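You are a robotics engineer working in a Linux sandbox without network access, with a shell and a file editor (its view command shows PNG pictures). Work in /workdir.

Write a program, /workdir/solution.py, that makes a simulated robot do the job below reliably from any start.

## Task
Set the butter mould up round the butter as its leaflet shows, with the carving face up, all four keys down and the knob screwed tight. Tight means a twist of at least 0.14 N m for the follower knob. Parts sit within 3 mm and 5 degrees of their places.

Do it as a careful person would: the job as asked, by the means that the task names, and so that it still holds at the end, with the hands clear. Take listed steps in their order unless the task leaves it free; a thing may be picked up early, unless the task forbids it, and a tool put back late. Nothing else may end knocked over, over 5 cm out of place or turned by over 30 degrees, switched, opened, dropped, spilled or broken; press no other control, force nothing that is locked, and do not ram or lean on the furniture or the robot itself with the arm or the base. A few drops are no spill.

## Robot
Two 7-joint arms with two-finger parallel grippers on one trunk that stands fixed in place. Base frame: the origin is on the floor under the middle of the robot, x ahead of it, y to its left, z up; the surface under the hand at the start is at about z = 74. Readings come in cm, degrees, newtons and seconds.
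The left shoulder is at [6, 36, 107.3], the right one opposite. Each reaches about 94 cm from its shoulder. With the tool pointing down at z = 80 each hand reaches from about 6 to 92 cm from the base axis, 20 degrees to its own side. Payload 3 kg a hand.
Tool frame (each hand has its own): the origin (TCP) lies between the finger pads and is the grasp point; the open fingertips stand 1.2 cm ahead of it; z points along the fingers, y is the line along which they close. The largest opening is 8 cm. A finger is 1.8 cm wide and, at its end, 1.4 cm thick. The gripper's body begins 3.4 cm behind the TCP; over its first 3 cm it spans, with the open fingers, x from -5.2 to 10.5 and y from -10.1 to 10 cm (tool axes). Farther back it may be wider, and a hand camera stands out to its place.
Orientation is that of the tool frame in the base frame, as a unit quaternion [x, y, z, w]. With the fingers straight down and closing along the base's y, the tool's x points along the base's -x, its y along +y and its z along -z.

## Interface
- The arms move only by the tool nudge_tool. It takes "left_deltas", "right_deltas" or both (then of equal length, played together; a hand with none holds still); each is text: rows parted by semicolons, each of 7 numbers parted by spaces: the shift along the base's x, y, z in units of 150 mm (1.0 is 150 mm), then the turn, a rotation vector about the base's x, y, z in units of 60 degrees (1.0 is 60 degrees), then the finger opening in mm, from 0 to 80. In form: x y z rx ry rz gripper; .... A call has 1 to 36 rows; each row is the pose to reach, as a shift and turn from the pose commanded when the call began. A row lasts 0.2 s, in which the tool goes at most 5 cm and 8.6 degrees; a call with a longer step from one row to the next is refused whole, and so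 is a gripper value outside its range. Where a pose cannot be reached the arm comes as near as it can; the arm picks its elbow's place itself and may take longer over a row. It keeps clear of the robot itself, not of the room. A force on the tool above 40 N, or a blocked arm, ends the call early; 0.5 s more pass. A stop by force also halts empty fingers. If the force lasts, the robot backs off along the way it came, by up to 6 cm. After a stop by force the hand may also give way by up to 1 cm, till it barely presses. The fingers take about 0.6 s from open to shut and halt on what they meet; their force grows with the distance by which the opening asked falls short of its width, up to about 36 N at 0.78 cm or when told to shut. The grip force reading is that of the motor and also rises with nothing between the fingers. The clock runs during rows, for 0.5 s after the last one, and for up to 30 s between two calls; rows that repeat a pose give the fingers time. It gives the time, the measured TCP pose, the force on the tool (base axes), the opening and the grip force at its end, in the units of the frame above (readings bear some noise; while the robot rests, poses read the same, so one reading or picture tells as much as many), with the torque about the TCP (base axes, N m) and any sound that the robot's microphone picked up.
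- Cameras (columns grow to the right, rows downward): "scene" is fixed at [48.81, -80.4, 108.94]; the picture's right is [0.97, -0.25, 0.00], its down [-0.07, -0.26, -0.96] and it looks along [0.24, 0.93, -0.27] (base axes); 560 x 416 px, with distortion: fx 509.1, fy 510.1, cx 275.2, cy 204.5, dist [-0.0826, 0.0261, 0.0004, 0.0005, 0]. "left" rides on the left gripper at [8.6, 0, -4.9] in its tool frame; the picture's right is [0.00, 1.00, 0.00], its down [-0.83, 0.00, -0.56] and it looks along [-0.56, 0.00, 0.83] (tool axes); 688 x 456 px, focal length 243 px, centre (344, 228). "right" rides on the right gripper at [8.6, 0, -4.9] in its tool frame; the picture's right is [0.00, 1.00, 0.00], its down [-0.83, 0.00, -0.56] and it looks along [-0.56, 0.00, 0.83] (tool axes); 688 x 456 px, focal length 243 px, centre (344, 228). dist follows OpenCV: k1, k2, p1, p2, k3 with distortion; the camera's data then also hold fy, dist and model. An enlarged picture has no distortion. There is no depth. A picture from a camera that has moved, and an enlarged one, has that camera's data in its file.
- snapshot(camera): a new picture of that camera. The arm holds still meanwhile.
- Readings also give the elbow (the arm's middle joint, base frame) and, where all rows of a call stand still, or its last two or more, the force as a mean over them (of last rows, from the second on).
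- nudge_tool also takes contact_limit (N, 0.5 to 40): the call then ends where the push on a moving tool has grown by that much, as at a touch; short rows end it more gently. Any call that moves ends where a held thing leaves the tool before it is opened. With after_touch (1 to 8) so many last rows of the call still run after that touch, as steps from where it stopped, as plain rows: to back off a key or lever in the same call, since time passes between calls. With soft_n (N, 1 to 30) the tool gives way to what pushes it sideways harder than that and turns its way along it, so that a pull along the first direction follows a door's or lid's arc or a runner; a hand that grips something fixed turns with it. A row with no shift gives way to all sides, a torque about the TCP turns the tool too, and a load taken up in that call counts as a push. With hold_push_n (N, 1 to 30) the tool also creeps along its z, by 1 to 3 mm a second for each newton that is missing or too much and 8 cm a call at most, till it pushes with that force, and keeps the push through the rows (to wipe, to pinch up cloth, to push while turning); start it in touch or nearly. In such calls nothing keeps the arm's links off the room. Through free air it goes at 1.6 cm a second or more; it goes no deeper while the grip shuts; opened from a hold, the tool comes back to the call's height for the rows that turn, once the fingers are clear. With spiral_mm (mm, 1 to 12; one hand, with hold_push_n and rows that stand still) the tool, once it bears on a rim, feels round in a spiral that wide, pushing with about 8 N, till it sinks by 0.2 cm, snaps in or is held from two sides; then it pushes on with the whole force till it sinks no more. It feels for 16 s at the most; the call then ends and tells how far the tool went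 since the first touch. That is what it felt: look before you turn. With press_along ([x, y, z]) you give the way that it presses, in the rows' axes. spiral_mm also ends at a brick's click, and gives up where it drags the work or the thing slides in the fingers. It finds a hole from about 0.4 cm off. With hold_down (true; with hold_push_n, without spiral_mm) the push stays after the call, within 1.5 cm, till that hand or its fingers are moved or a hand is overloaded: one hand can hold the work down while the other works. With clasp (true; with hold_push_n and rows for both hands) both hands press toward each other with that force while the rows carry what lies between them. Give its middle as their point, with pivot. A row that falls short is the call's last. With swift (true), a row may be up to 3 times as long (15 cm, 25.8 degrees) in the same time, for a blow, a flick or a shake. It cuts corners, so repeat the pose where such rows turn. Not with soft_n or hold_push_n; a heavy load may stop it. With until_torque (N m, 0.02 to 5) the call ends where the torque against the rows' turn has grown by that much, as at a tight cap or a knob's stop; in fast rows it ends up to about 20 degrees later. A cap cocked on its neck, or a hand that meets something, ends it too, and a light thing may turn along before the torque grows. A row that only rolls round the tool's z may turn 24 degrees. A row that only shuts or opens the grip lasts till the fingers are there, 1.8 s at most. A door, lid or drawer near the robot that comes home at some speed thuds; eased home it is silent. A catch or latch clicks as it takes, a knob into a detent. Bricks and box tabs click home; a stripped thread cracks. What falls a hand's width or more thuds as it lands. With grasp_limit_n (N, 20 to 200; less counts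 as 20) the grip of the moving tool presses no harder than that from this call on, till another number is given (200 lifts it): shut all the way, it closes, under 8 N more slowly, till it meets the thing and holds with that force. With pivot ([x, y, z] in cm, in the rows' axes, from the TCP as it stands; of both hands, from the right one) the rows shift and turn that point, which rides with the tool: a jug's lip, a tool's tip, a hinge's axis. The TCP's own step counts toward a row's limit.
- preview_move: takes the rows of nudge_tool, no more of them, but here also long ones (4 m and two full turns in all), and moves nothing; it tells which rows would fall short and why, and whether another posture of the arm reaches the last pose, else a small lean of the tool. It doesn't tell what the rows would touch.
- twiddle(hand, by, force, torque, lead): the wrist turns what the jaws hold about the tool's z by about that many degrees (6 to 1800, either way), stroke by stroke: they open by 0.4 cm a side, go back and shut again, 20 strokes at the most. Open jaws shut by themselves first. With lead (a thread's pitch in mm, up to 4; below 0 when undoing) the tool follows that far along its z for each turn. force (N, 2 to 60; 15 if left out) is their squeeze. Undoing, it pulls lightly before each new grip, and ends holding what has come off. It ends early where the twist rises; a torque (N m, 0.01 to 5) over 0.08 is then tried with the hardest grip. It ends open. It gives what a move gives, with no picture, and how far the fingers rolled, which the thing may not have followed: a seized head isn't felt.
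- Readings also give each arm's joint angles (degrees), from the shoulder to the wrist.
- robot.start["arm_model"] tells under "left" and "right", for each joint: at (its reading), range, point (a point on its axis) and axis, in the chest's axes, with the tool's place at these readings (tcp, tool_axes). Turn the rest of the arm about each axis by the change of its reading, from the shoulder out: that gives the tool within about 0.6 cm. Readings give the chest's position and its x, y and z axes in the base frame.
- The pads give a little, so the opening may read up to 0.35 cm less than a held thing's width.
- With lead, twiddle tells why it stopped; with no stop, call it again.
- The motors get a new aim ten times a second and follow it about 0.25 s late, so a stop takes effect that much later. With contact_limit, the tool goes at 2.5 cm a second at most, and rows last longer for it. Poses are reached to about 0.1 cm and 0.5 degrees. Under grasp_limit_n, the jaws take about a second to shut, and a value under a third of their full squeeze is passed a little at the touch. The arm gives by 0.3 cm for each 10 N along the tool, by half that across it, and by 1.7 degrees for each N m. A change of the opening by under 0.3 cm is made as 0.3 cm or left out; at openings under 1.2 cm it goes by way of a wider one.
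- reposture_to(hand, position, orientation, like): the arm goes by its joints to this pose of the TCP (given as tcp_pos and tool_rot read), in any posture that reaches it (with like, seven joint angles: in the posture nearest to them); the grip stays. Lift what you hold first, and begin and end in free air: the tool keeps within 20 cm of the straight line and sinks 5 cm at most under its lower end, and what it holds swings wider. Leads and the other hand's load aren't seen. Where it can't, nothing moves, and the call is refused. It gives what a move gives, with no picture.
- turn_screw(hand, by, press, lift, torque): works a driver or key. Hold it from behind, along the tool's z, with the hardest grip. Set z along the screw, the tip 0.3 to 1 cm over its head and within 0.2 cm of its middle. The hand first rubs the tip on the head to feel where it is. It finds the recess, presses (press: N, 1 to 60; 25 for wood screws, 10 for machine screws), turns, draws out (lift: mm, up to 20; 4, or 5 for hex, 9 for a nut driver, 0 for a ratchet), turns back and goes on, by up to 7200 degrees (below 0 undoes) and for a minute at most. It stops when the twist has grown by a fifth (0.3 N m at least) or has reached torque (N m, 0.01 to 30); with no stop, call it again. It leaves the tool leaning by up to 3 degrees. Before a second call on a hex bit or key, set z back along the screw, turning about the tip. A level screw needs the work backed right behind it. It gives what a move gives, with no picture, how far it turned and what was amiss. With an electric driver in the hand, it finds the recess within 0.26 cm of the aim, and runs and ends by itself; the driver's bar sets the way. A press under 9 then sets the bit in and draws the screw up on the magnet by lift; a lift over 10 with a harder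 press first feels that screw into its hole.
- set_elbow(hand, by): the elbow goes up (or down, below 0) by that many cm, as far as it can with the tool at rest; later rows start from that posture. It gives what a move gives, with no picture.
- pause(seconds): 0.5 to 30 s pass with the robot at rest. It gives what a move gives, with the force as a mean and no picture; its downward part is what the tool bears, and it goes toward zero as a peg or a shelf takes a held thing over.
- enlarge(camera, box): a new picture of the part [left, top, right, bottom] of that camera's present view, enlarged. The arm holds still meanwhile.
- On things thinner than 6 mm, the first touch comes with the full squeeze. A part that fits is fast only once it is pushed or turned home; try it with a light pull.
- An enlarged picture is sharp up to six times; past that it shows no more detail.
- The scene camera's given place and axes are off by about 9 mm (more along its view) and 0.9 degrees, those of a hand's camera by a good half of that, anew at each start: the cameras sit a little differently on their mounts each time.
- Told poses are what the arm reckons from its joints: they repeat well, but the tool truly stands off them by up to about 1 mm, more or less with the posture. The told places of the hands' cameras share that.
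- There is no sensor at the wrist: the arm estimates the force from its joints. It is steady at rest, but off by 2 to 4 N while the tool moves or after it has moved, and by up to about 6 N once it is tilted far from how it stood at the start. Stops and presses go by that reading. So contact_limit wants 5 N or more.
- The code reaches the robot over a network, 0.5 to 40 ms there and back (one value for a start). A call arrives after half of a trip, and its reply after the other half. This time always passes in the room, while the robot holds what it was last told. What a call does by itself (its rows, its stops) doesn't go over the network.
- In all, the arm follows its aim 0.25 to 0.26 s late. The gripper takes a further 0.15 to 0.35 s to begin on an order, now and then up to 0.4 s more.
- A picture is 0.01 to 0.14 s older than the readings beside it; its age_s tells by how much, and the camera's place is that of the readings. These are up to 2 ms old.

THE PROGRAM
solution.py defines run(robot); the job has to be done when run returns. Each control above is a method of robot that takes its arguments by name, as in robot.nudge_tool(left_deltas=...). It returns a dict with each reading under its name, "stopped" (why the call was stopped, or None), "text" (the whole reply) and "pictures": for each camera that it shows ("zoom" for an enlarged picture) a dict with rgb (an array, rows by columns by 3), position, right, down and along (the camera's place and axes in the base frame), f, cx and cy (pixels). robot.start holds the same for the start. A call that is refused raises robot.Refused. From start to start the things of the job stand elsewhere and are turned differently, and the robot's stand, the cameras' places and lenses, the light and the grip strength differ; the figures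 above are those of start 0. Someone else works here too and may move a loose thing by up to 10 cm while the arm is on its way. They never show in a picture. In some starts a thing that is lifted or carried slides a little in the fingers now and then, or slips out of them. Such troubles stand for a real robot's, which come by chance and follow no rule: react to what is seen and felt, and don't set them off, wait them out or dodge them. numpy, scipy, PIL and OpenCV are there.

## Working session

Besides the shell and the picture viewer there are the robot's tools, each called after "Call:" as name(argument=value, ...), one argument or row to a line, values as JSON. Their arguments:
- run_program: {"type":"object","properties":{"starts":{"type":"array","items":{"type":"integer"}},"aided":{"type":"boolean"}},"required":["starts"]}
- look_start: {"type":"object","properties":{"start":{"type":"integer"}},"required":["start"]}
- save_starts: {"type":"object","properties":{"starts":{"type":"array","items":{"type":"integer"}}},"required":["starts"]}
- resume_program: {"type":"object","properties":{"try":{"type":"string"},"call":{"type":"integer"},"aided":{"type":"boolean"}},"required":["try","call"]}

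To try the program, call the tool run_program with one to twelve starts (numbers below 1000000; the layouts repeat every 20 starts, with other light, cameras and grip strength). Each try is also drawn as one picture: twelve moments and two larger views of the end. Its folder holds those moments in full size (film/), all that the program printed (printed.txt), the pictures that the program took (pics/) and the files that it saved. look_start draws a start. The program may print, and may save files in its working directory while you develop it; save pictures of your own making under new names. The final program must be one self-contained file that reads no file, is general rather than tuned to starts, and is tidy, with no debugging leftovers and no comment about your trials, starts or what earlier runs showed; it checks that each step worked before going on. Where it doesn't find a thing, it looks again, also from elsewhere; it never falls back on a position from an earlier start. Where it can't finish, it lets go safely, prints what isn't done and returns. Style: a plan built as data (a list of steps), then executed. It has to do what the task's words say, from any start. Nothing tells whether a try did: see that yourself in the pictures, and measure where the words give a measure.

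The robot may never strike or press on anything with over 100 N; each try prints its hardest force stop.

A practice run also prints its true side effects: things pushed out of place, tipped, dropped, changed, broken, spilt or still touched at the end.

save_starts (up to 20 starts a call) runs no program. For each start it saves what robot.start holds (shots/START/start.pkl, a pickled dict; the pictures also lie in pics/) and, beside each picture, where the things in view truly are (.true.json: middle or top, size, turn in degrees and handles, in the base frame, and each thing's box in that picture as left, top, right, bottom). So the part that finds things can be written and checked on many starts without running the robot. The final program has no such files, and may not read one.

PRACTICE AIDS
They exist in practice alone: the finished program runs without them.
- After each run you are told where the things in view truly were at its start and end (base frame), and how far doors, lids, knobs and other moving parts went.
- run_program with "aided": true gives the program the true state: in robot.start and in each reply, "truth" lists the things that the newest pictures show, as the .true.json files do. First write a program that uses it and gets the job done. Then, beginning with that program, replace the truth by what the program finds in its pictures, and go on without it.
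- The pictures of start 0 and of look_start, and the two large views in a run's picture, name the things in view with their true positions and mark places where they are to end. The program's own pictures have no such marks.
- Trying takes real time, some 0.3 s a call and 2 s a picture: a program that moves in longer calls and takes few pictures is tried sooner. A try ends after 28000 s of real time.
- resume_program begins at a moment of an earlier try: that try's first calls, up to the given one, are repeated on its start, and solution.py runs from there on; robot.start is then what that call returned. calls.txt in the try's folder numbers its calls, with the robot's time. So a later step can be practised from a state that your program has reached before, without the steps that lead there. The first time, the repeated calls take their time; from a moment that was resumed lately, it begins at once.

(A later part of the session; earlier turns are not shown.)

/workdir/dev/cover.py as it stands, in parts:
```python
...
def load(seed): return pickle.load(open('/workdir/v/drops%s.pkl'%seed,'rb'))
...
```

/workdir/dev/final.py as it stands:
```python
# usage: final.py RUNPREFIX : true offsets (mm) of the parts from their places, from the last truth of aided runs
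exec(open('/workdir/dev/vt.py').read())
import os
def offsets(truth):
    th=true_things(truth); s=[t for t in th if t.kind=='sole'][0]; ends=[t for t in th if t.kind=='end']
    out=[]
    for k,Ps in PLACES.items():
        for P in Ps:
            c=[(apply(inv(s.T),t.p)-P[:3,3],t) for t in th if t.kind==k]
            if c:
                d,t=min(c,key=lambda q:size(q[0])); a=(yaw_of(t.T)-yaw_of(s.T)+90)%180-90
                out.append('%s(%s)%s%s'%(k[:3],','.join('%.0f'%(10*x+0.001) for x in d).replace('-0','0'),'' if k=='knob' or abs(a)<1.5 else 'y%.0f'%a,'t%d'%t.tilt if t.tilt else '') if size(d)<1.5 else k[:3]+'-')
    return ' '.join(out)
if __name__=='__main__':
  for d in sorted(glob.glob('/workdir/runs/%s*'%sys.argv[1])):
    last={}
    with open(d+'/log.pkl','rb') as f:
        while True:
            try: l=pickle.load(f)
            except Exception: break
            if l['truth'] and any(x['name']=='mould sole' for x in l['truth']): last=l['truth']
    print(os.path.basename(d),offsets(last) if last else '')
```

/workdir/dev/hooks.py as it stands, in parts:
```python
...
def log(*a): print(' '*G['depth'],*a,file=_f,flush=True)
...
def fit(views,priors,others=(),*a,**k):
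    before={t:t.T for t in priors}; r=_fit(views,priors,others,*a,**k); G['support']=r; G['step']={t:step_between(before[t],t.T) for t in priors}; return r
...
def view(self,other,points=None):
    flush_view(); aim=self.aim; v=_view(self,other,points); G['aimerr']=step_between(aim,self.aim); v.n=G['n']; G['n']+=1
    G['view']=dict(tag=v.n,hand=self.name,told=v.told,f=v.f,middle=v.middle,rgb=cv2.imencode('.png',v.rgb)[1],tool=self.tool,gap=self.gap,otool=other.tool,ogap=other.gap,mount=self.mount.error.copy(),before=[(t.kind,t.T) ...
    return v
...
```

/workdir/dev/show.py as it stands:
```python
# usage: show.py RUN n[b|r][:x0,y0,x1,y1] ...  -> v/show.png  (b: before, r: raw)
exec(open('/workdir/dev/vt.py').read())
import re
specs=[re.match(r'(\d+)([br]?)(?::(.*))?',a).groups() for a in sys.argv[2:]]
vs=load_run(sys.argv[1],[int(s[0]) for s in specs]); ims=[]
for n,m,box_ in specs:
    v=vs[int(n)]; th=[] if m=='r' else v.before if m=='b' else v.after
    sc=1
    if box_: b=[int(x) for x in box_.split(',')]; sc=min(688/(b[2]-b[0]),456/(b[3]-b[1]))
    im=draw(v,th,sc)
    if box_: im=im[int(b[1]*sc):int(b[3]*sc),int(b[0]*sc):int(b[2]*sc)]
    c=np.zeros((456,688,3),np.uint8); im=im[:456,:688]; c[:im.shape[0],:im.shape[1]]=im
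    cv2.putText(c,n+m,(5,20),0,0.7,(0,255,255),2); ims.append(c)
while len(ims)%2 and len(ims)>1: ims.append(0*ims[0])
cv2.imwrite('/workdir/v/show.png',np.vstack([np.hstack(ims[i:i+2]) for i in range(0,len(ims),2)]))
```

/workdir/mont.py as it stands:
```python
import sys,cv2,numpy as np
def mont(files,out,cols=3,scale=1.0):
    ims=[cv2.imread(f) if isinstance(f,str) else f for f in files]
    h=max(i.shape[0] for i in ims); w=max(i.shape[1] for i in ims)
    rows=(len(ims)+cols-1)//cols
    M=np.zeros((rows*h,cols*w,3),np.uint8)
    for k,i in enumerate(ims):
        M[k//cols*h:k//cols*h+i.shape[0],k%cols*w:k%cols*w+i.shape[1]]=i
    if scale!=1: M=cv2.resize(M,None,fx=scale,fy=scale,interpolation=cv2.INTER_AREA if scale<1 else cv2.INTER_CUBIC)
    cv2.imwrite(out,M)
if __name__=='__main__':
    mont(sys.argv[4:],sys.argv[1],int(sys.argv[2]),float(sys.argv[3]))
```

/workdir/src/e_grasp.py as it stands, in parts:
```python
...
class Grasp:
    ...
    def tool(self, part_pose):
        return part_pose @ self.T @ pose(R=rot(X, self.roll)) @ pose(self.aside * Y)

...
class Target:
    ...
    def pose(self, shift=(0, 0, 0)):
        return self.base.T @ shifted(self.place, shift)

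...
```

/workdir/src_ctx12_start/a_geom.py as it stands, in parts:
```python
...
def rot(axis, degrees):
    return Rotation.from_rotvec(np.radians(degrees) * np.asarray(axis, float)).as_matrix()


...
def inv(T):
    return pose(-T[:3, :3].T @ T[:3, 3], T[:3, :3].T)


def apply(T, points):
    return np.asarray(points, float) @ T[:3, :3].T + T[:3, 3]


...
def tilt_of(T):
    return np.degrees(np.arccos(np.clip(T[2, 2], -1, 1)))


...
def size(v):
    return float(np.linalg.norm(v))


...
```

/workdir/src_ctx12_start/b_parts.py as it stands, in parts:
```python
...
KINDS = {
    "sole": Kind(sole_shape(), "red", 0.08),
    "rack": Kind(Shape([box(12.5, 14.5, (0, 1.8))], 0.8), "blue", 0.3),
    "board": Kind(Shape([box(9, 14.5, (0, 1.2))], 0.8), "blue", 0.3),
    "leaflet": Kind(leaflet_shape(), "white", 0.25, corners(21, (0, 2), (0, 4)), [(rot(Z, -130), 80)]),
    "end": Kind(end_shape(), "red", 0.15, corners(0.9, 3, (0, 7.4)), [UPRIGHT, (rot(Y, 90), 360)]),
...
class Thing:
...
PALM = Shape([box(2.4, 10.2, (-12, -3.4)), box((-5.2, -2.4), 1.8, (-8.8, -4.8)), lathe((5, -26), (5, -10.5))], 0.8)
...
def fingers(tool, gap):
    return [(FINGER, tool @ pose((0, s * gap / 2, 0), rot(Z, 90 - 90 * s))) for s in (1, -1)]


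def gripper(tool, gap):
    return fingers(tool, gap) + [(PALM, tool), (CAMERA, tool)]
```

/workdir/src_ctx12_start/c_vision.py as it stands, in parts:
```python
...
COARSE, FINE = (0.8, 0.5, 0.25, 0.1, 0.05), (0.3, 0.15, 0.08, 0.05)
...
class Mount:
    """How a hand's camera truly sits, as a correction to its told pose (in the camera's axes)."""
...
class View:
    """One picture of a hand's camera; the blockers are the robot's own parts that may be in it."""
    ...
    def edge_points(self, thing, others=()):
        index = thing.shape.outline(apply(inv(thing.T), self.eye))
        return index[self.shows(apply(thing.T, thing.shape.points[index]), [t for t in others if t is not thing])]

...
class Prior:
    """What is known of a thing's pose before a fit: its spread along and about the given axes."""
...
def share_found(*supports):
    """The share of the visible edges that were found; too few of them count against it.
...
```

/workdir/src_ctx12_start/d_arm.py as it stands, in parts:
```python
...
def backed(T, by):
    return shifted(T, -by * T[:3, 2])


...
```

```bash
cd /workdir; python3 dev/final.py 073 2>/dev/null | cut -c1-200; grep -h "^ *press_down" runs/073*/log.txt | awk '{printf "%s ",$2}'; echo; grep -n "^ > \|!!" runs/073_start188/log.txt | cut -c1-110 | tail -n 22; grep -n -B12 -A3 "!!" runs/073_start200/log.txt | grep "measure off\|!!" | cut -c1-150 | head -12
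```

```text
073_start180 end(0,1,0) end(0,0,0) pla(0,0,0) but(0,-1,0) sid(-1,-1,0) sid(0,1,0) key(0,1,0) key(0,1,0) key(0,-1,0) key(0,0,0) fol(1,0,0) kno(1,0,0)
073_start181 end(-1,1,0) end(-1,-2,0) pla(0,0,0) but(-2,-1,0) sid(-1,-1,0) sid(0,0,0) key(-2,0,0) key(1,1,0) key(-1,-2,0) key(-1,-1,0) fol(0,0,0) kno(0,0,0)
073_start188 end(0,1,0) end(0,-1,0) pla(-1,0,0) but(0,0,0) sid- sid- key- key- key- key- fol- kno-
073_start200 end(0,0,0) end(0,-1,0) pla(-1,-1,0) but(0,0,0) sid(0,-1,0) sid(1,1,0) key(0,0,0) key(0,0,0) key(0,-1,0) key(0,-1,0) fol(0,0,0) kno(0,0,0)
073_start203 end(0,0,0) end(0,0,0) pla(0,0,0) but(0,0,0) sid(0,-1,0) sid(0,1,0) key(0,0,0) key(0,1,0) key(0,-1,0) key(0,0,0) fol(0,0,0) kno(0,0,0)
073_start206 end(0,1,0) end(0,0,0) pla(0,1,0) but(0,1,0) sid(0,-1,0) sid(-1,1,0) key(-1,1,0) key(0,1,0) key(0,-1,0) key(1,0,0) fol(-1,0,0) kno(-1,0,0)
-0.01 -0.02 -0.02 -0.08 -0.05 -0.03 -0.06 0.04 -0.01 -0.01 -0.01 0.05 0.07 -0.03 -0.03 -0.03 -0.01 -0.06 -0.02 0.04 -0.07 0.01 0.02 0.03 0.04 0.08 0.07 -0.01 -0.04 0.03 -0.09 -0.13 -0.12 -0.10 -0.10 
16: > fit_part end 0 call 28 t 105.6
34: > fit_part end 1 call 52 t 149.9
41:  !! fit_part the left hand stopped in row 2 (left hand): the held thing left the tool; the commanded pose 
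42: > recover call 64 t 175.8
47: > fit_part end 1 call 72 t 189.2
83: > fit_part plate 0 call 153 t 539.9
103: > fit_part butter 0 call 180 t 578.7
121: > hang_on_tenons side 0 call 310 t 798.4
127:  !! hang_on_tenons the left hand stopped in row 4 (left hand): the held thing left the tool; the commande
128: > recover call 319 t 819.1
135: > hang_on_tenons side 0 call 327 t 833.5
189:  !! hang_on_tenons no grasp on the side holds up
190: > recover call 471 t 1457.7
197: > hang_on_tenons side 0 call 478 t 1470.1
245:  !! hang_on_tenons no grasp on the side holds up
246: > recover call 598 t 1988.5
253: > hang_on_tenons side 0 call 605 t 2001.0
278:  !! hang_on_tenons the fingers met something at the side
279: > recover call 674 t 2215.9
286: > hang_on_tenons side 0 call 682 t 2229.7
293:  !! hang_on_tenons the fingers met something at the side
294: > stand_clear call 695 t 2256.8
266-  measure off[ 0.14 -0.07  4.14  1.62 -0.11  0.24] F[-1.3 -1.5 -2.6] ae[-0.01  0.    0.01] 
269-  measure off[-0.   -0.04  5.89 -4.13  0.2  -0.55] F[-1.4  0.8 -2.5] ae[-0.04  0.02  0.02] 
273-  measure off[-0.08  0.36  4.01  4.65  0.16  0.57] F[-0.7 -1.9 -0.8] ae[-0.06 -0.05 -0.02] 
276-  measure off[-0.02 -0.27  6.13 -3.59 -0.26 -0.29] F[-2.9 -0.7 -3.5] ae[-0.04  0.02 -0.02] 
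277:  !! fit_part the key does not go home
323-  measure off[ 0.12  0.04  4.26  1.75 -0.15  0.2 ] F[-0.2 -3.   0. ] ae[ 0.   -0.01 -0.03] 
326-  measure off[-0.02 -0.09  5.9  -2.94  0.08 -0.01] F[ 0.  -0.4 -1.4] ae[ 0.01 -0.01 -0.  ] 
330-  measure off[-0.09  0.38  4.03  2.92  0.21  0.19] F[-1.1  0.1 -1.5] ae[-0.01 -0.01 -0.01] 
333-  measure off[ 0.   -0.05  5.91 -3.24  0.2  -0.13] F[-1.4 -0.2 -3.6] ae[ 0.01 -0.04  0.02] 
334:  !! fit_part the key does not go home
```

View /workdir/runs/073_start188/film.png

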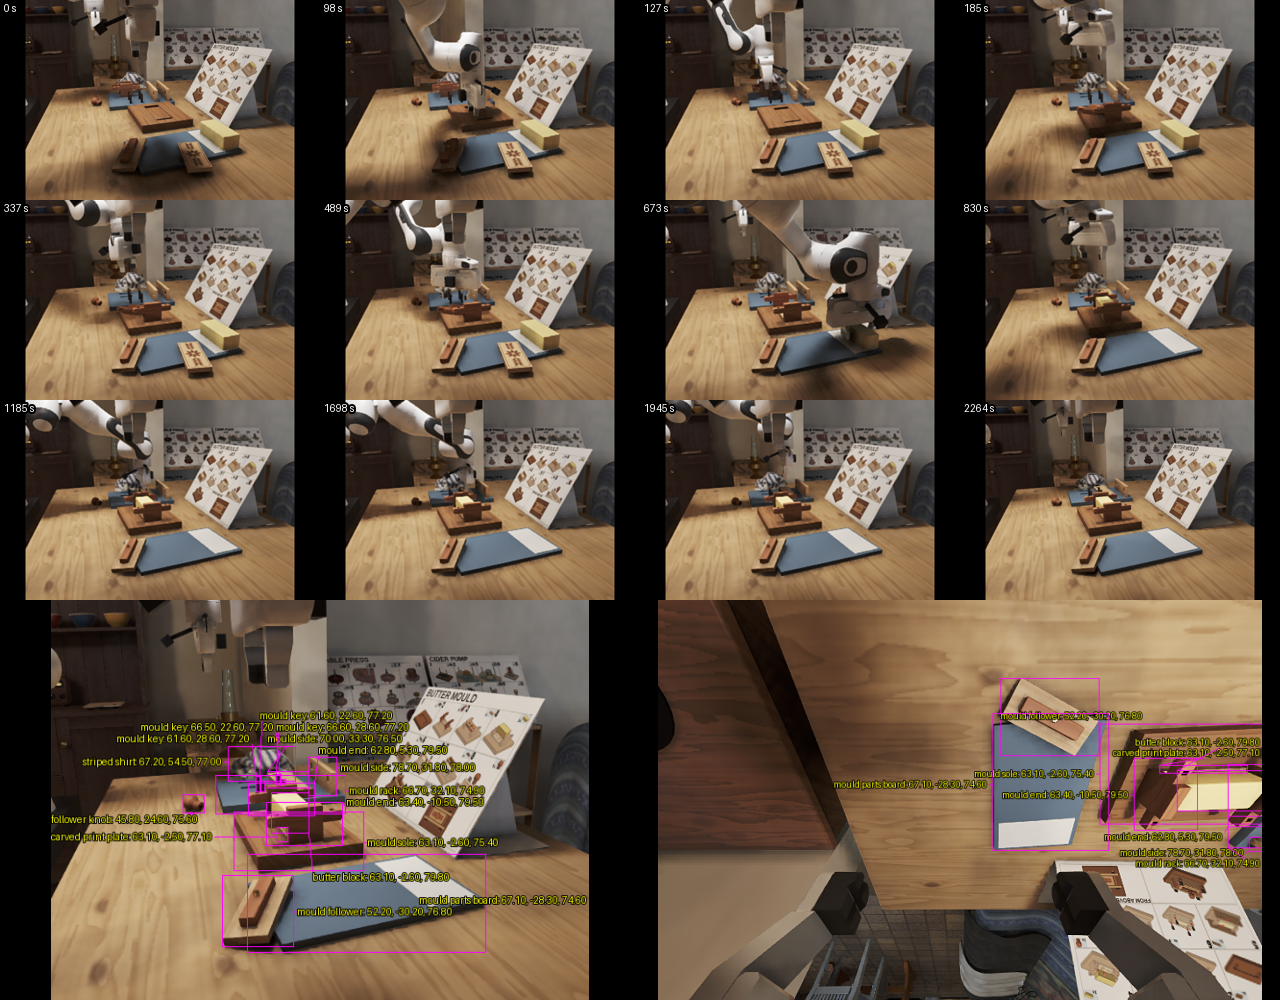

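```bash
cd /workdir; sed -n '121,165p;279,293p' runs/073_start188/log.txt | grep -v "misfit" | cut -c1-200
```

```text
 > hang_on_tenons side 0 call 310 t 798.4
  choose_pick side@[72.28 25.54 78.03]/-92/t0 [left,G(p[0.   0.   5.55] z[ 0.  0. -1.] y[0. 1. 0.] w1.4 r0 o4.0)] J[ 58.62   0.1   39.96 -83.26] 
  confirm v73 True side@[72.2  25.6  77.97]/-92/t0 step[-0.08  0.06 -0.05 -0.06  0.04  0.01] rac 53/56 sid 87/92 sid 119/148 key 53/62 key 52/60 key 47/61 key 48/60 true[ 0.   -0.    0.03] 
  confirm v74 True side@[72.16 25.62 77.98]/-92/t0 step[-0.05  0.02  0.01 -0.02  0.04 -0.03] rac 36/38 sid 83/87 sid 64/75 key 57/63 key 53/62 key 50/60 true[ 0.04 -0.02  0.02] 
  grip left 0.00 gap 1.38 N 41.9
     * left [72.12 25.67 87.7 ] F [0.6, 0.5, 1.3] gap 0.0 28.3 ['stopped in row 4 (left hand): the held thing left the tool']
  !! hang_on_tenons the left hand stopped in row 4 (left hand): the held thing left the tool; the commanded pose is now the measured one
 > recover call 319 t 819.1
  grip left 0.00 gap 0.00 N 28.8
  > inspect call 322 t 824.7
   examine [v75,v76] sole@[63.15 -2.65 75.4 ]/93/t0 sol 299/378 end 306/424 end 301/375 pla 82/127 but 145/155 true[-0.05  0.05 -0.  ] 
 > hang_on_tenons side 0 call 327 t 833.5
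  > relocate side@[72.14 25.66 77.2 ]/-92/t0 call 332 t 846.1
   best_in side 0.92 side@[69.73 25.63 76.29]/-92/t88 (8s)
  examine [v81,v82] side@[69.72 25.6  76.38]/-92/t89 sid 274/303 true[0.08 0.1  0.12] (22s)
  choose_pick side@[69.72 25.6  76.38]/-92/t89 [None,None] JNone (22s)
  > drag side@[69.72 25.6  76.38]/-92/t89 call 340 t 881.6
      * left [69.73 25.55 78.41] F [0.3, 1.2, 1.2] gap 0.0 32.5 ['stopped in row 5 (left hand): touch']
      * left [69.8  26.26 78.4 ] F [0.5, 1.5, 1.4] gap 0.0 32.4 ['stopped in row 8 (left hand): the force on the tool passed its limit at 40 N (the readings are from after the stop)']
  examine [v83,v84] side@[69.72 25.73 76.39]/-92/t89 sid 289/319 true[0.08 0.07 0.11] 
  choose_pick side@[69.72 25.73 76.39]/-92/t89 [None,None] JNone (26s)
  > drag side@[69.72 25.73 76.39]/-92/t89 call 350 t 930.8
      * left [69.72 25.77 78.43] F [0.9, 1.1, 1.7] gap 0.0 32.5 ['stopped in row 6 (left hand): touch']
      * left [69.75 32.08 78.42] F [-0.3, 0.8, 3.0] gap 1.0 0.0 ['stopped in row 23 (left hand): the force on the tool passed its limit at 40 N (the readings are from after the stop)']
  > relocate side@[69.75 32.08 76.39]/-92/t89 call 360 t 982.8
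   best_in side 0.90 side@[69.85 26.32 76.33]/-93/t89 (7s)
  examine [v89,v90] side@[69.82 26.35 76.36]/-93/t89 sid 269/297 true[0.08 0.05 0.14] (15s)
  choose_pick side@[69.82 26.35 76.36]/-93/t89 [None,None] JNone (25s)
  > drag side@[69.82 26.35 76.36]/-93/t89 call 368 t 1011.0
      * left [69.85 26.32 78.4 ] F [0.5, 0.2, 2.1] gap 0.0 32.8 ['stopped in row 5 (left hand): touch']
  > relocate side@[69.86 36.35 76.36]/-93/t89 call 379 t 1065.5
   best_in side 0.89 side@[69.77 27.12 76.31]/-94/t88 (3s)
  examine [v95,v96] side@[69.74 27.21 76.39]/-94/t89 sid 276/306 true[0.06 0.09 0.11] (11s)
  choose_pick side@[69.74 27.21 76.39]/-94/t89 [None,None] JNone (21s)
  > drag side@[69.74 27.21 76.39]/-94/t89 call 387 t 1089.7
      * left [69.74 27.18 78.41] F [0.0, 1.0, 1.0] gap 0.0 32.9 ['stopped in row 6 (left hand): touch']
      * left [69.69 29.29 78.4 ] F [-0.5, -0.4, 1.7] gap 0.99 0.0 ['stopped in row 12 (left hand): the force on the tool passed its limit at 40 N (the readings are from after the stop)']
  examine [v97,v98] side@[69.88 27.51 76.43]/-93/t89 sid 325/365 true[0.02 0.09 0.07] (6s)
  choose_pick side@[69.88 27.51 76.43]/-93/t89 [None,None] JNone (25s)
  > drag side@[69.88 27.51 76.43]/-93/t89 call 397 t 1139.6
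      * left [69.8  27.53 78.4 ] F [-0.3, 0.4, 2.2] gap 0.0 32.6 ['stopped in row 5 (left hand): touch']
      * left [69.82 34.41 78.4 ] F [-0.2, -0.2, 2.7] gap 0.99 0.1 ['stopped in row 23 (left hand): the force on the tool passed its limit at 40 N (the readings are from after the stop)']
 > recover call 674 t 2215.9
  grip left 8.00 gap 8.00 N 0.1
  > inspect call 678 t 2223.2
   examine [v183,v184] sole@[63.14 -2.63 75.39]/93/t0 sol 296/379 end 308/424 end 302/374 pla 91/128 but 145/155 true[-0.04  0.03  0.01] 
 > hang_on_tenons side 0 call 682 t 2229.7
  examine [v185,v186] side@[69.94 33.2  76.41]/-88/t89 sid 340/382 true[0.06 0.1  0.09] 
  choose_pick side@[69.94 33.2  76.41]/-88/t89 [left,G(p[-5.    0.86  3.2 ] z[ 0.5  -0.87  0.  ] y[0. 0. 1.] w6.4 r0 o8.0)] J[57.99 41.8  48.36 53.07] 
  confirm v187 True side@[69.92 33.19 76.41]/-88/t89 step[-0.02 -0.    0.01 -0.05 -0.03 -0.01] sid 489/553 true[0.08 0.11 0.09] 
  confirm v188 True side@[69.93 33.21 76.42]/-88/t89 step[ 0.01  0.02  0.02  0.12 -0.11  0.03] sid 452/517 true[0.07 0.09 0.08] 
     * left [69.74 39.1  78.98] F [-0.2, 2.1, 5.8] gap 8.0 0.1 ['stopped in row 8 (left hand): touch']
     * left [69.76 39.07 78.96] F [0.6, 1.5, 6.2] gap 8.0 0.0 ['stopped in row 3 (left hand): touch']
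  !! hang_on_tenons the fingers met something at the side
```

```bash
cd /workdir; python3 dev/show.py 073_start188 81 82r 187 188r; sed -n '47,82p' runs/073_start188/log.txt | grep "choose\|drag\|stopped\|pass_on\|put_down" | cut -c1-170
```

```text
  choose_pick end@[59.33  1.43 77.72]/-49/t90 [left,G(p[0.5 0.  2.4] z[-1.  0. -0.] y[ 0. -1.  0.] w6.0 r0 o8.0)] J[ 55.53   0.05  34.02 -95.64] 
  > pass_on left . call 128 t 497.0
```

View /workdir/v/show.png

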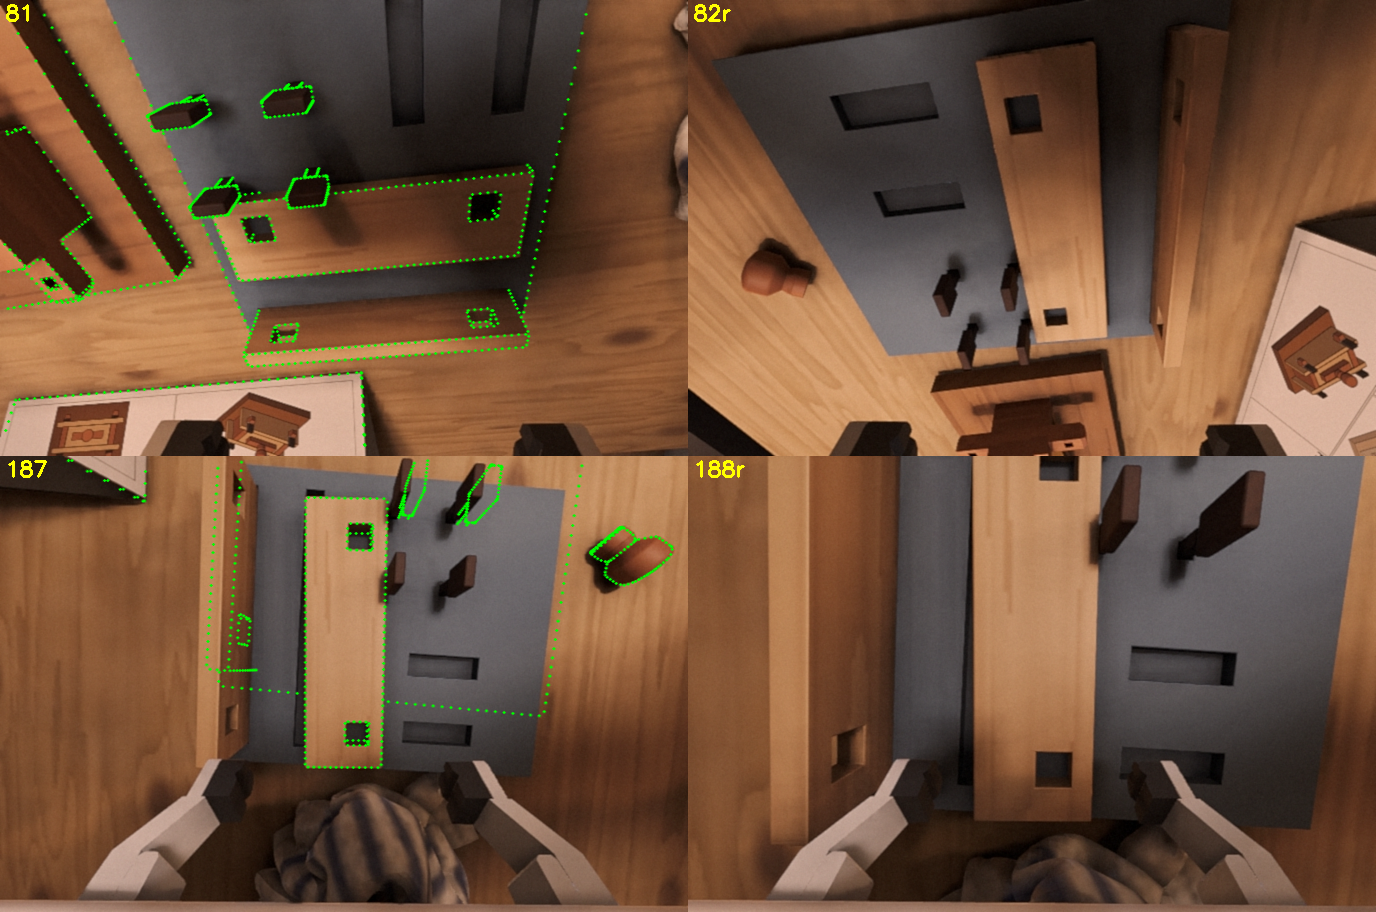

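```bash
cd /workdir; for f in $(grep -l "> drag" runs/0[5-7]*/log.txt); do echo "== $f"; grep -A6 "> drag" $f | grep "> drag\|examine\|40 N" | sed 's/call.*//; s/ sid .*//; s/true.*//; s/F \[.*/40N/' | cut -c1-90 | head -6; done | head -70; sed -n '47,70p' runs/073_start188/log.txt | cut -c1-150 | grep -v confirm | head -14
```

```text
== runs/066_start141/log.txt
  > drag side@[87.56 24.13 75.75]/93/t109 
  examine [v2,v3] side@[84.73 24.1  76.38]/93/t90
== runs/067_start153/log.txt
  > drag key@[87.62 20.66 76.35]/-174/t74 
   examine [v165,v166] sole@[63.12  7.26 75.46]/177/t0 sol 231/281 end 186/247 end 188/257
== runs/067_start157/log.txt
  > drag end@[61.05 23.49 78.81]/-93/t20 
  examine None end@[57.2  23.44 78.81]/-93/t20 end 108/434 
   examine [v25,v26] end@[60.13 23.28 79.34]/-97/t25 end 378/424 
== runs/068_start160/log.txt
  > drag key@[60.22  0.41 81.94]/-28/t82 
  examine None key@[56.26  0.51 81.94]/-28/t82 key 31/155 
   examine [v164,v165] key@[63.82 -1.26 82.27]/88/t90 key 132/149 
== runs/068_start165/log.txt
  > drag key@[72.86  2.57 74.37]/-82/t90 
  examine [v80,v81] key@[71.29 -1.02 74.36]/-83/t91 key 126/170 
== runs/073_start188/log.txt
  > drag side@[69.72 25.6  76.38]/-92/t89 
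      * left [69.8  26.26 78.4 ] 40N
  examine [v83,v84] side@[69.72 25.73 76.39]/-92/t89
  > drag side@[69.72 25.73 76.39]/-92/t89 
      * left [69.75 32.08 78.42] 40N
  examine [v89,v90] side@[69.82 26.35 76.36]/-93/t89
 > fit_part end 1 call 72 t 189.2
  > relocate end@[62.65  5.27 77.72]/93/t1 call 77 t 211.2
   best_in end 0.73 end@[59.33  1.39 77.68]/152/t90 (5s)
   best_in end 0.74 end@[59.33  1.39 77.68]/-48/t90 (77s)
   best_in end 0.54 end@[59.36  1.39 77.76]/-131/t89 (7s)
   best_in end 0.64 end@[59.34  1.4  77.69]/-160/t89 (5s)
   best_in end 0.66 end@[59.33  1.39 77.68]/-138/t88 (83s)
   best_in end 0.66 end@[59.34  1.38 77.71]/48/t91 (3s)
   best_in end 0.66 end@[59.33  1.38 77.7 ]/45/t91 (79s)
   best_in end 0.54 end@[59.4   1.36 77.68]/-133/t89 (12s)
   best_in end 0.61 end@[59.36  1.41 77.68]/161/t90 (7s)
   best_in end 0.61 end@[59.36  1.41 77.69]/-35/t90 (131s)
  examine [v26,v27] end@[59.33  1.43 77.72]/-49/t90 end 86/340 true[ 0.07 -0.03 -0.02] (472s)
  choose_pick end@[59.33  1.43 77.72]/-49/t90 [left,G(p[0.5 0.  2.4] z[-1.  0. -0.] y[ 0. -1.  0.] w6.0 r0 o8.0)] J[ 55.53   0.05  34.02 -95.64] 
```

```bash
cd /workdir; grep -n "> fit_part key" runs/073_start200/log.txt | cut -c1-60; awk '/> fit_part key 2/{c++} c==1' runs/073_start200/log.txt | grep -v "^ *confirm.*sole" | cut -c1-170 | head -24
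```

```text
162: > fit_part key 0 call 274 t 543.7
202: > fit_part key 1 call 307 t 592.4
226: > fit_part key 2 call 338 t 648.0
288: > fit_part key 2 call 385 t 732.8
345: > fit_part key 2 call 424 t 812.3
358: > fit_part key 3 call 439 t 845.0
 > fit_part key 2 call 338 t 648.0
  choose_pick key@[71.01 15.76 77.13]/-91/t0 [left,G(p[0.   0.16 5.39] z[ 0.   -0.17 -0.98] y[1. 0. 0.] w2.2 r0 o4.800000000000001)] J[  63.21    3.24   56.38 -166.19] 
  confirm v96 True key@[70.98 15.83 77.21]/-90/t0 step[-0.07  0.04  0.08 -0.01  0.02  0.15] rac 21/22 key 56/60 key 54/59 true[ 0.02 -0.03 -0.01] 
  confirm v97 True key@[70.96 15.83 77.16]/-90/t0 step[ 0.05  0.01 -0.05 -0.02 -0.07 -0.07] rac 34/35 key 58/61 key 55/61 true[ 0.04 -0.03  0.04] 
  grip left 0.00 gap 2.13 N 32.1
  measure_hold v98 tcp[0.01 0.2  5.44] lean[-0.01 -0.17 -0.99] key 60/65 true[0.06 0.04 0.07] 
  measure_hold v99 tcp[-0.02  0.08  5.21] lean[-0.   -0.22 -0.98] key 51/65 true[-0.14  0.01 -0.18] 
  measure off[ 0.01 -0.36  6.23 -2.97  0.15 -0.15] F[-1.6 -0.3  0.6] ae[-0.01 -0.05 -0.  ] 
     * left [68.87  6.37 88.54] F [0.4, -0.7, -2.6] gap 2.13 32.3 ['stopped in row 8 (left hand): touch']
  measure_hold v100 tcp[-0.02  0.02  5.31] lean[-0.   -0.17 -0.99] key 61/66 true[-0.14  0.08 -0.12] 
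  measure off[0.05 0.11 4.03 3.2  0.25 0.28] F[ 0.4 -0.7 -2.6] ae[ 0.03 -0.03 -0.01] 
  measure_hold v101 tcp[-0.01 -0.09  5.16] lean[-0.01 -0.17 -0.98] key 52/65 true[-0.22  0.09 -0.18] 
  measure off[-0.03  0.01  6.21 -0.17 -0.14 -0.5 ] F[-1.2  0.1 -2.6] ae[-0.09 -0.06  0.04] 
     * left [68.68  6.31 88.46] F [-0.3, 1.9, -2.5] gap 2.13 32.3 ['stopped in row 7 (left hand): touch']
  measure_hold v102 tcp[0.   0.15 5.42] lean[-0.   -0.17 -0.99] key 62/66 true[0.07 0.06 0.02] 
  measure off[ 0.08  0.19  3.89  0.27 -0.32  0.45] F[-0.3  1.9 -2.5] ae[0.01 0.02 0.04] 
  measure_hold v103 tcp[0.   0.4  5.46] lean[-0.   -0.24 -0.97] key 58/65 true[0.08 0.02 0.04] 
  measure off[-0.09 -0.1   6.02 -4.09  0.43 -0.24] F[-1.  -0.8 -3.8] ae[-0.02 -0.07  0.03] 
     * left [69.05  6.29 88.5 ] F [-1.0, -1.0, -1.4] gap 2.13 32.2 ['stopped in row 8 (left hand): touch']
  measure_hold v104 tcp[0.01 0.19 5.41] lean[-0.01 -0.18 -0.98] key 62/65 true[ 0.03  0.03 -0.04] 
  measure off[0.01 0.17 3.94 3.39 0.12 0.36] F[-1.  -1.  -1.4] ae[-0.04 -0.02  0.04] 
  measure_hold v105 tcp[0.   0.16 5.3 ] lean[-0.   -0.23 -0.97] key 59/67 true[-0.15  0.04 -0.1 ] 
  measure off[ 0.01 -0.27  6.15 -3.01 -0.22 -0.3 ] F[ 0.2 -0.2 -3.4] ae[ 0.01  0.01 -0.02] 
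     * left [69.01  6.22 88.54] F [-1.8, 0.3, -2.0] gap 2.13 31.4 ['stopped in row 8 (left hand): touch']
```

```bash
cd /workdir; export OMP_NUM_THREADS=1 OPENBLAS_NUM_THREADS=1; cat > v/keys_ds.py <<'E'
exec(open('/workdir/dev/vt.py').read())
seqs=[]
for d in sorted(glob.glob('/workdir/runs/06[3-9]*')+glob.glob('/workdir/runs/07[0-3]*')):
    try: f=open(d+'/log.pkl','rb')
    except OSError: continue
    cur=None
    while True:
        try: l=pickle.load(f)
        except Exception: break
        if l.get('held') is None or l['before'][l['held']][0]!='key' or not l['truth'] or l['gap']<0.5:
            if l.get('held') is None and cur and l['hand']==cur[0]['hand']: cur=None
            continue
        if cur is None or cur[0]['hand']!=l['hand'] or cur[0]['held']!=l['held']: cur=[]; seqs.append(cur)
        c=l['before'][l['held']][1]; c=apply(c,KINDS['key'].shape.centre)
        tr=[t for t in l['truth'] if t['name']=='mould key']
        l['tr']=min(tr,key=lambda t:size(np.array(t['centre'])-c)) if tr else None; l['truth']=None; l['run']=d[-12:]
        l['rgb']=cv2.imencode('.jpg',cv2.imdecode(l['rgb'],1),[cv2.IMWRITE_JPEG_QUALITY,98,cv2.IMWRITE_JPEG_SAMPLING_FACTOR,cv2.IMWRITE_JPEG_SAMPLING_FACTOR_444])[1]
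        cur.append(l)
pickle.dump(seqs,open('/workdir/v/keys.pkl','wb')); print(len(seqs),sum(map(len,seqs)))
E
python3 v/keys_ds.py; ls -la v/keys.pkl; df -h /workdir | tail -n 1; python3 dev/show.py 073_start200 98 99 100 101
```

```text
284 990
-rw-r--r-- 1 agent agent 151578515 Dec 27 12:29 v/keys.pkl
/dev/vda        252G   12G   70G  15% /
```

View /workdir/v/show.png

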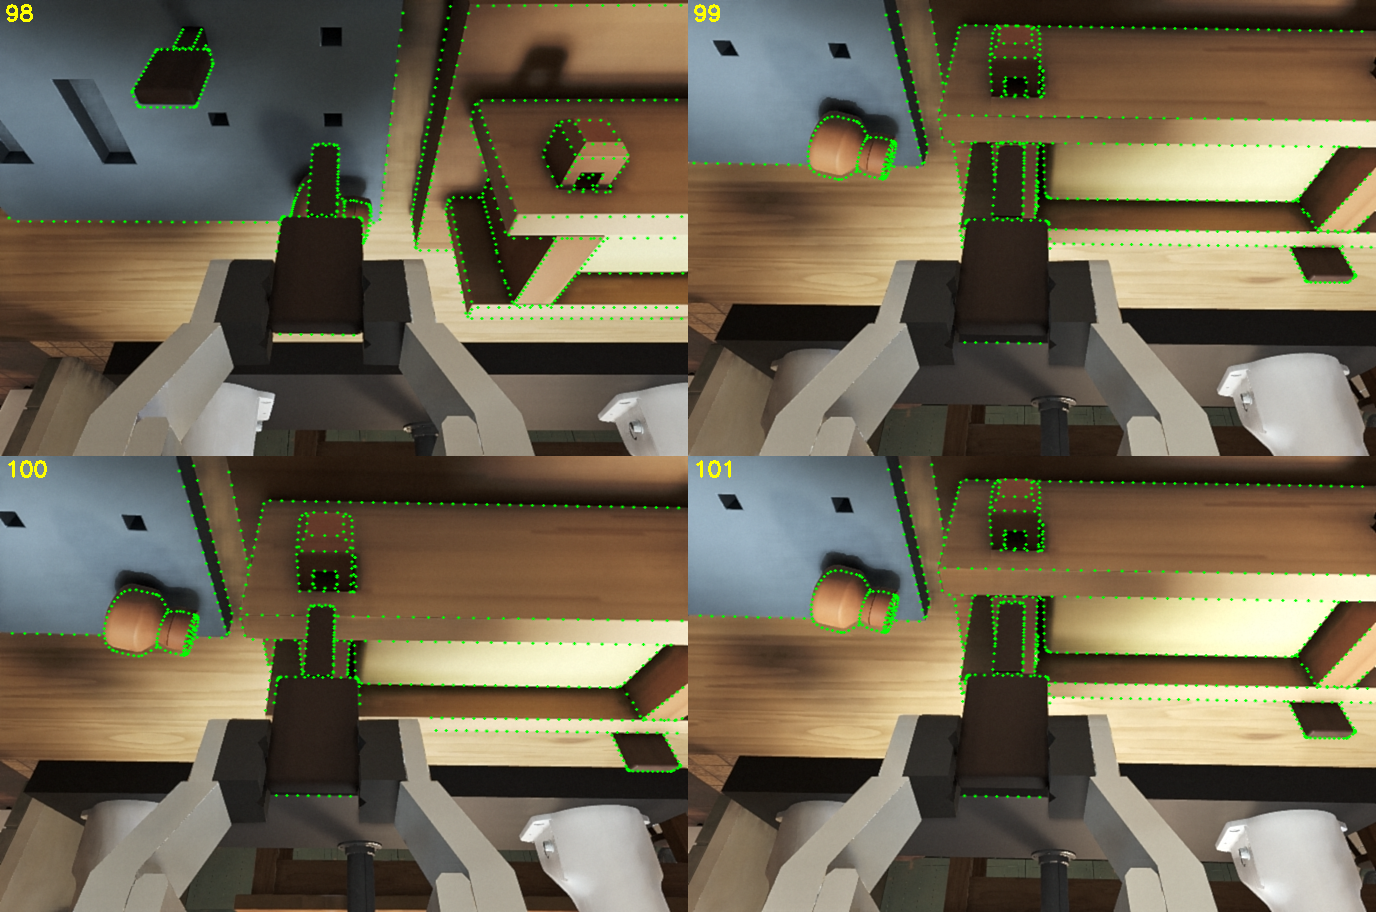

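```bash
cd /workdir; export OMP_NUM_THREADS=1 OPENBLAS_NUM_THREADS=1; cat > v/keys_ev.py <<'E'
exec(open('/workdir/dev/vt.py').read())
seqs=pickle.load(open('/workdir/v/keys.pkl','rb'))
def mk(l):
    T=l['told']; m=Mount(); m.error=l['mount']; m.known=True
    pic=dict(right=T[:3,0],down=T[:3,1],along=T[:3,2],position=T[:3,3],f=l['f'],cx=l['middle'][0]+0.5,cy=l['middle'][1]+0.5,rgb=cv2.imdecode(l['rgb'],1))
    return View(pic,m,fingers(l['tool'],l['gap'])+[(PALM,backed(l['tool'],0.3))]+gripper(l['otool'],l['ogap']))
LOOSE=((0.4,0.15,0.4),(1.5,6,2))
def measure(l,view,hold,stages):
    things=[Thing(k,T) for k,T in l['before']]; held=things[l['held']]; others=[t for t in things if t is not held]; tool=l['tool']
    part=Thing('key',tool@hold); results=[]
    if part.shape.weights[view.edge_points(part,others)].sum()<25: return hold,-1
    slid=[pose((x,0,z),rot(Y,p))@hold for p in (0,-15,15,-30,30) for x,z in((0,0.8),(-0.8,0),(0.8,0))]
    for k,(which,tol,pr,doubt) in enumerate(stages):
        if results and max(r[0] for r in results)>1-doubt: break
        for h in ([hold] if which=='h' else slid):
            part.T=tool@h
            results.append((share_found(fit([view],{part:Prior(part.T,*pr,tool[:3,:3])},others,tol)[part])-doubt,k,part.T))
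    s,k,T=max(results,key=lambda r:r[0]); return inv(tool)@T,k
S=('s',COARSE[1:],LOOSE,0.21)
V={'now':[('h',FINE,LOOSE,0),S],
   'tightA':[('h',FINE[1:],((0.03,0.1,0.03),(1,0.4,1)),0),('h',FINE,LOOSE,0.1),('s',COARSE[1:],LOOSE,0.26)],
   'tightB':[('h',FINE[2:],((0.015,0.1,0.015),(1,0.2,1)),0),('h',FINE,LOOSE,0.14),('s',COARSE[1:],LOOSE,0.28)],
   'tightC':[('h',FINE[1:],((0.02,0.1,0.06),(1,0.3,1)),0),('h',FINE,((0.15,0.1,0.4),(1,2,1)),0.1),('s',COARSE[1:],LOOSE,0.26)]}
out={}
for name in sys.argv[1:]:
    rows=[]
    for q in seqs:
        hold=inv(q[0]['tool'])@q[0]['before'][q[0]['held']][1]
        for i,l in enumerate(q):
            hold,k=measure(l,mk(l),hold,V[name])
            if l['tr']:
                p=Thing('key',l['tool']@hold); e=(p.centre-l['tr']['centre'])@l['tool'][:3,:3]
                rows.append((l['run'],l['tag'],i,k,e,tilt_of(p.T)-l['tr']['tilt'],l['tr']['tilt'],l['gap']))
    pickle.dump(rows,open('/workdir/v/kev_%s.pkl'%name,'wb'))
E
(python3 v/keys_ev.py now tightA > v/o1.txt 2>&1 &  python3 v/keys_ev.py tightB tightC > v/o2.txt 2>&1; wait); cat v/o1.txt v/o2.txt; cat > v/t4.py <<'E'
import pickle,numpy as np,sys,collections
for n in sys.argv[1:]:
    R=[r for r in pickle.load(open('v/kev_%s.pkl'%n,'rb')) if r[6]<15]
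    e=np.array([r[4] for r in R]); dt=np.array([r[5] for r in R]); b=np.abs(e[:,0])+2.8*np.radians(np.abs(dt))
    print(n,len(R),'rms e',np.sqrt((e**2).mean(0)).round(3),'dt rms %.2f'%np.sqrt((dt**2).mean()),'>.2 %d >.3 %d >.45 %d'%((b>.2).sum(),(b>.3).sum(),(b>.45).sum()),'ez>.25',(np.abs(e[:,2])>.25).sum(),dict(collections.Counter(r[3] for r in R)))
E
python3 v/t4.py now tightA tightB tightC
```

```text
now 974 rms e [0.088 0.071 0.062] dt rms 1.28 >.2 90 >.3 27 >.45 6 ez>.25 4 {0: 938, -1: 31, 1: 5}
tightA 974 rms e [0.08  0.071 0.047] dt rms 1.12 >.2 51 >.3 16 >.45 9 ez>.25 0 {0: 884, 1: 59, -1: 29, 2: 2}
tightB 974 rms e [0.08  0.071 0.047] dt rms 1.23 >.2 56 >.3 22 >.45 10 ez>.25 1 {0: 861, 1: 80, -1: 30, 2: 3}
tightC 974 rms e [0.08  0.071 0.049] dt rms 2.13 >.2 65 >.3 29 >.45 16 ez>.25 2 {0: 906, -1: 30, 1: 33, 2: 5}
```

```bash
cd /workdir; cat > v/t5.py <<'E'
import pickle,numpy as np,sys
np.set_printoptions(precision=2,suppress=True)
A,B=[pickle.load(open('v/kev_%s.pkl'%n,'rb')) for n in sys.argv[1:3]]
bb=lambda r:abs(r[4][0])+2.8*np.radians(abs(r[5]))
for a,b in zip(A,B):
    if a[6]<15 and max(bb(a),bb(b))>0.33: print(a[0],a[1],a[2],'tilt %.0f gap %.1f'%a[6:8],'| %d %5.2f %5.2f %5.1f'%(a[3],a[4][0],a[4][2],a[5]),'| %d %5.2f %5.2f %5.1f'%(b[3],b[4][0],b[4][2],b[5]))
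E
python3 v/t5.py now tightA
```

```text
/063_start42 106 3 tilt 1 gap 2.1 | 1 -0.51  0.34  10.7 | 0  0.02  0.02   0.3
065_start128 83 3 tilt 1 gap 2.1 | 1  0.09  0.12  10.3 | 0 -0.06  0.02   0.2
067_start148 143 12 tilt 0 gap 2.1 | 0  0.28 -0.17   3.2 | 0  0.04 -0.00   1.0
067_start148 162 0 tilt 4 gap 2.1 | 0 -0.19  0.16  -3.2 | 1 -0.19  0.16  -3.2
067_start157 179 11 tilt 8 gap 2.1 | 0  0.20  0.01  -0.1 | 0  0.09  0.15   5.5
068_start160 222 30 tilt 1 gap 2.1 | 0  0.02 -0.09  -0.2 | 0 -0.16  0.01   5.5
068_start160 225 31 tilt 0 gap 2.1 | 0 -0.00 -0.06   0.5 | 0 -0.18  0.04   8.0
068_start160 226 32 tilt 1 gap 2.1 | 0  0.05 -0.08  -0.8 | 0 -0.12  0.01   7.6
068_start160 227 33 tilt 1 gap 2.1 | 0  0.07 -0.13  -0.5 | 0 -0.09 -0.04   7.6
068_start160 228 34 tilt 1 gap 2.1 | 0  0.01 -0.06  -0.6 | 0 -0.16  0.04   7.9
068_start160 229 35 tilt 1 gap 2.1 | 0  0.06 -0.13  -0.6 | 0 -0.08 -0.04   8.1
068_start160 230 36 tilt 1 gap 2.1 | 0  0.04 -0.09  -0.6 | 0 -0.11 -0.01   7.7
068_start160 231 37 tilt 1 gap 2.1 | 0 -0.00 -0.07  -0.3 | 0 -0.12 -0.00   7.6
068_start160 251 9 tilt 1 gap 2.1 | 1  0.03  0.03  10.0 | 0  0.08 -0.05  -0.8
070_start169 81 2 tilt 0 gap 2.1 | 0  0.28 -0.20   3.6 | 1  0.28 -0.20   3.6
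070_start169 82 3 tilt 1 gap 2.1 | 0  0.13 -0.08   1.7 | 0  0.27 -0.19   2.2
071_start181 109 3 tilt 7 gap 2.1 | 0  0.11 -0.15   5.4 | 1  0.08 -0.12   4.7
071_start181 110 4 tilt 5 gap 2.1 | 0  0.11 -0.14   5.3 | 0  0.09 -0.13   5.3
071_start181 117 7 tilt 0 gap 2.1 | 0  0.13  0.03   5.1 | 0  0.06  0.00   0.4
071_start181 124 10 tilt 0 gap 2.1 | 0 -0.03  0.10   8.3 | 0  0.01 -0.00   0.2
071_start188 81 3 tilt 1 gap 2.1 | 1  0.07  0.12  10.2 | 2 -0.06  0.07  10.3
073_start200 80 4 tilt 1 gap 0.7 | 0  0.26 -0.16   2.0 | 0 -0.03  0.01  -0.5
073_start200 83 7 tilt 1 gap 0.7 | 0  0.29 -0.16   2.1 | 0 -0.03  0.03   0.0
073_start200 115 15 tilt 9 gap 2.1 | 0  0.00  0.17  -8.9 | 0 -0.01  0.11  -0.9
073_start200 116 16 tilt 9 gap 2.1 | 0 -0.02  0.14  -8.3 | 0  0.00  0.06  -0.6
073_start200 124 24 tilt 1 gap 2.1 | 0  0.24 -0.21   1.9 | 0 -0.02  0.02  -0.3
073_start200 130 28 tilt 0 gap 2.1 | 0 -0.10  0.10   6.0 | 0 -0.09  0.03   0.1
073_start200 131 29 tilt 1 gap 2.1 | 0 -0.18  0.16   5.9 | 0 -0.10  0.06   0.2
```

```bash
cd /workdir; export OMP_NUM_THREADS=1 OPENBLAS_NUM_THREADS=1; python3 - <<'E'
s=open('v/keys_ev.py').read()
s=s.replace("out={}","""S2=('s',COARSE[1:],LOOSE,0.28)
V['D']=[('h',FINE[1:],((0.03,0.1,0.03),(1,0.4,1)),0),('h',FINE,LOOSE,0.06),S2]
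V['E']=[('h',FINE[1:],((0.04,0.1,0.04),(1,1.0,1)),0),('h',FINE,LOOSE,0.1),S2]
V['F']=[('h',FINE[1:],((0.06,0.1,0.06),(1,1.5,1)),0),('h',FINE,LOOSE,0.1),S2]
V['G']=[('h',FINE[1:],((0.05,0.15,0.05),(1.5,0.7,2)),0),('h',FINE,LOOSE,0.075),S2]
out={}""")
open('v/keys_ev.py','w').write(s)
E
(python3 v/keys_ev.py D E > v/o1.txt 2>&1 &  python3 v/keys_ev.py F G > v/o2.txt 2>&1; wait); python3 v/t4.py D E F G
```

```text
D 974 rms e [0.08  0.071 0.049] dt rms 0.95 >.2 50 >.3 10 >.45 2 ez>.25 0 {0: 842, 1: 101, -1: 29, 2: 2}
E 974 rms e [0.081 0.071 0.047] dt rms 1.01 >.2 59 >.3 13 >.45 3 ez>.25 0 {0: 889, 1: 55, -1: 29, 2: 1}
F 974 rms e [0.081 0.071 0.046] dt rms 0.95 >.2 61 >.3 10 >.45 1 ez>.25 0 {0: 901, -1: 30, 1: 42, 2: 1}
G 974 rms e [0.08  0.071 0.047] dt rms 0.79 >.2 47 >.3 6 >.45 1 ez>.25 0 {0: 881, 1: 63, -1: 29, 2: 1}
```

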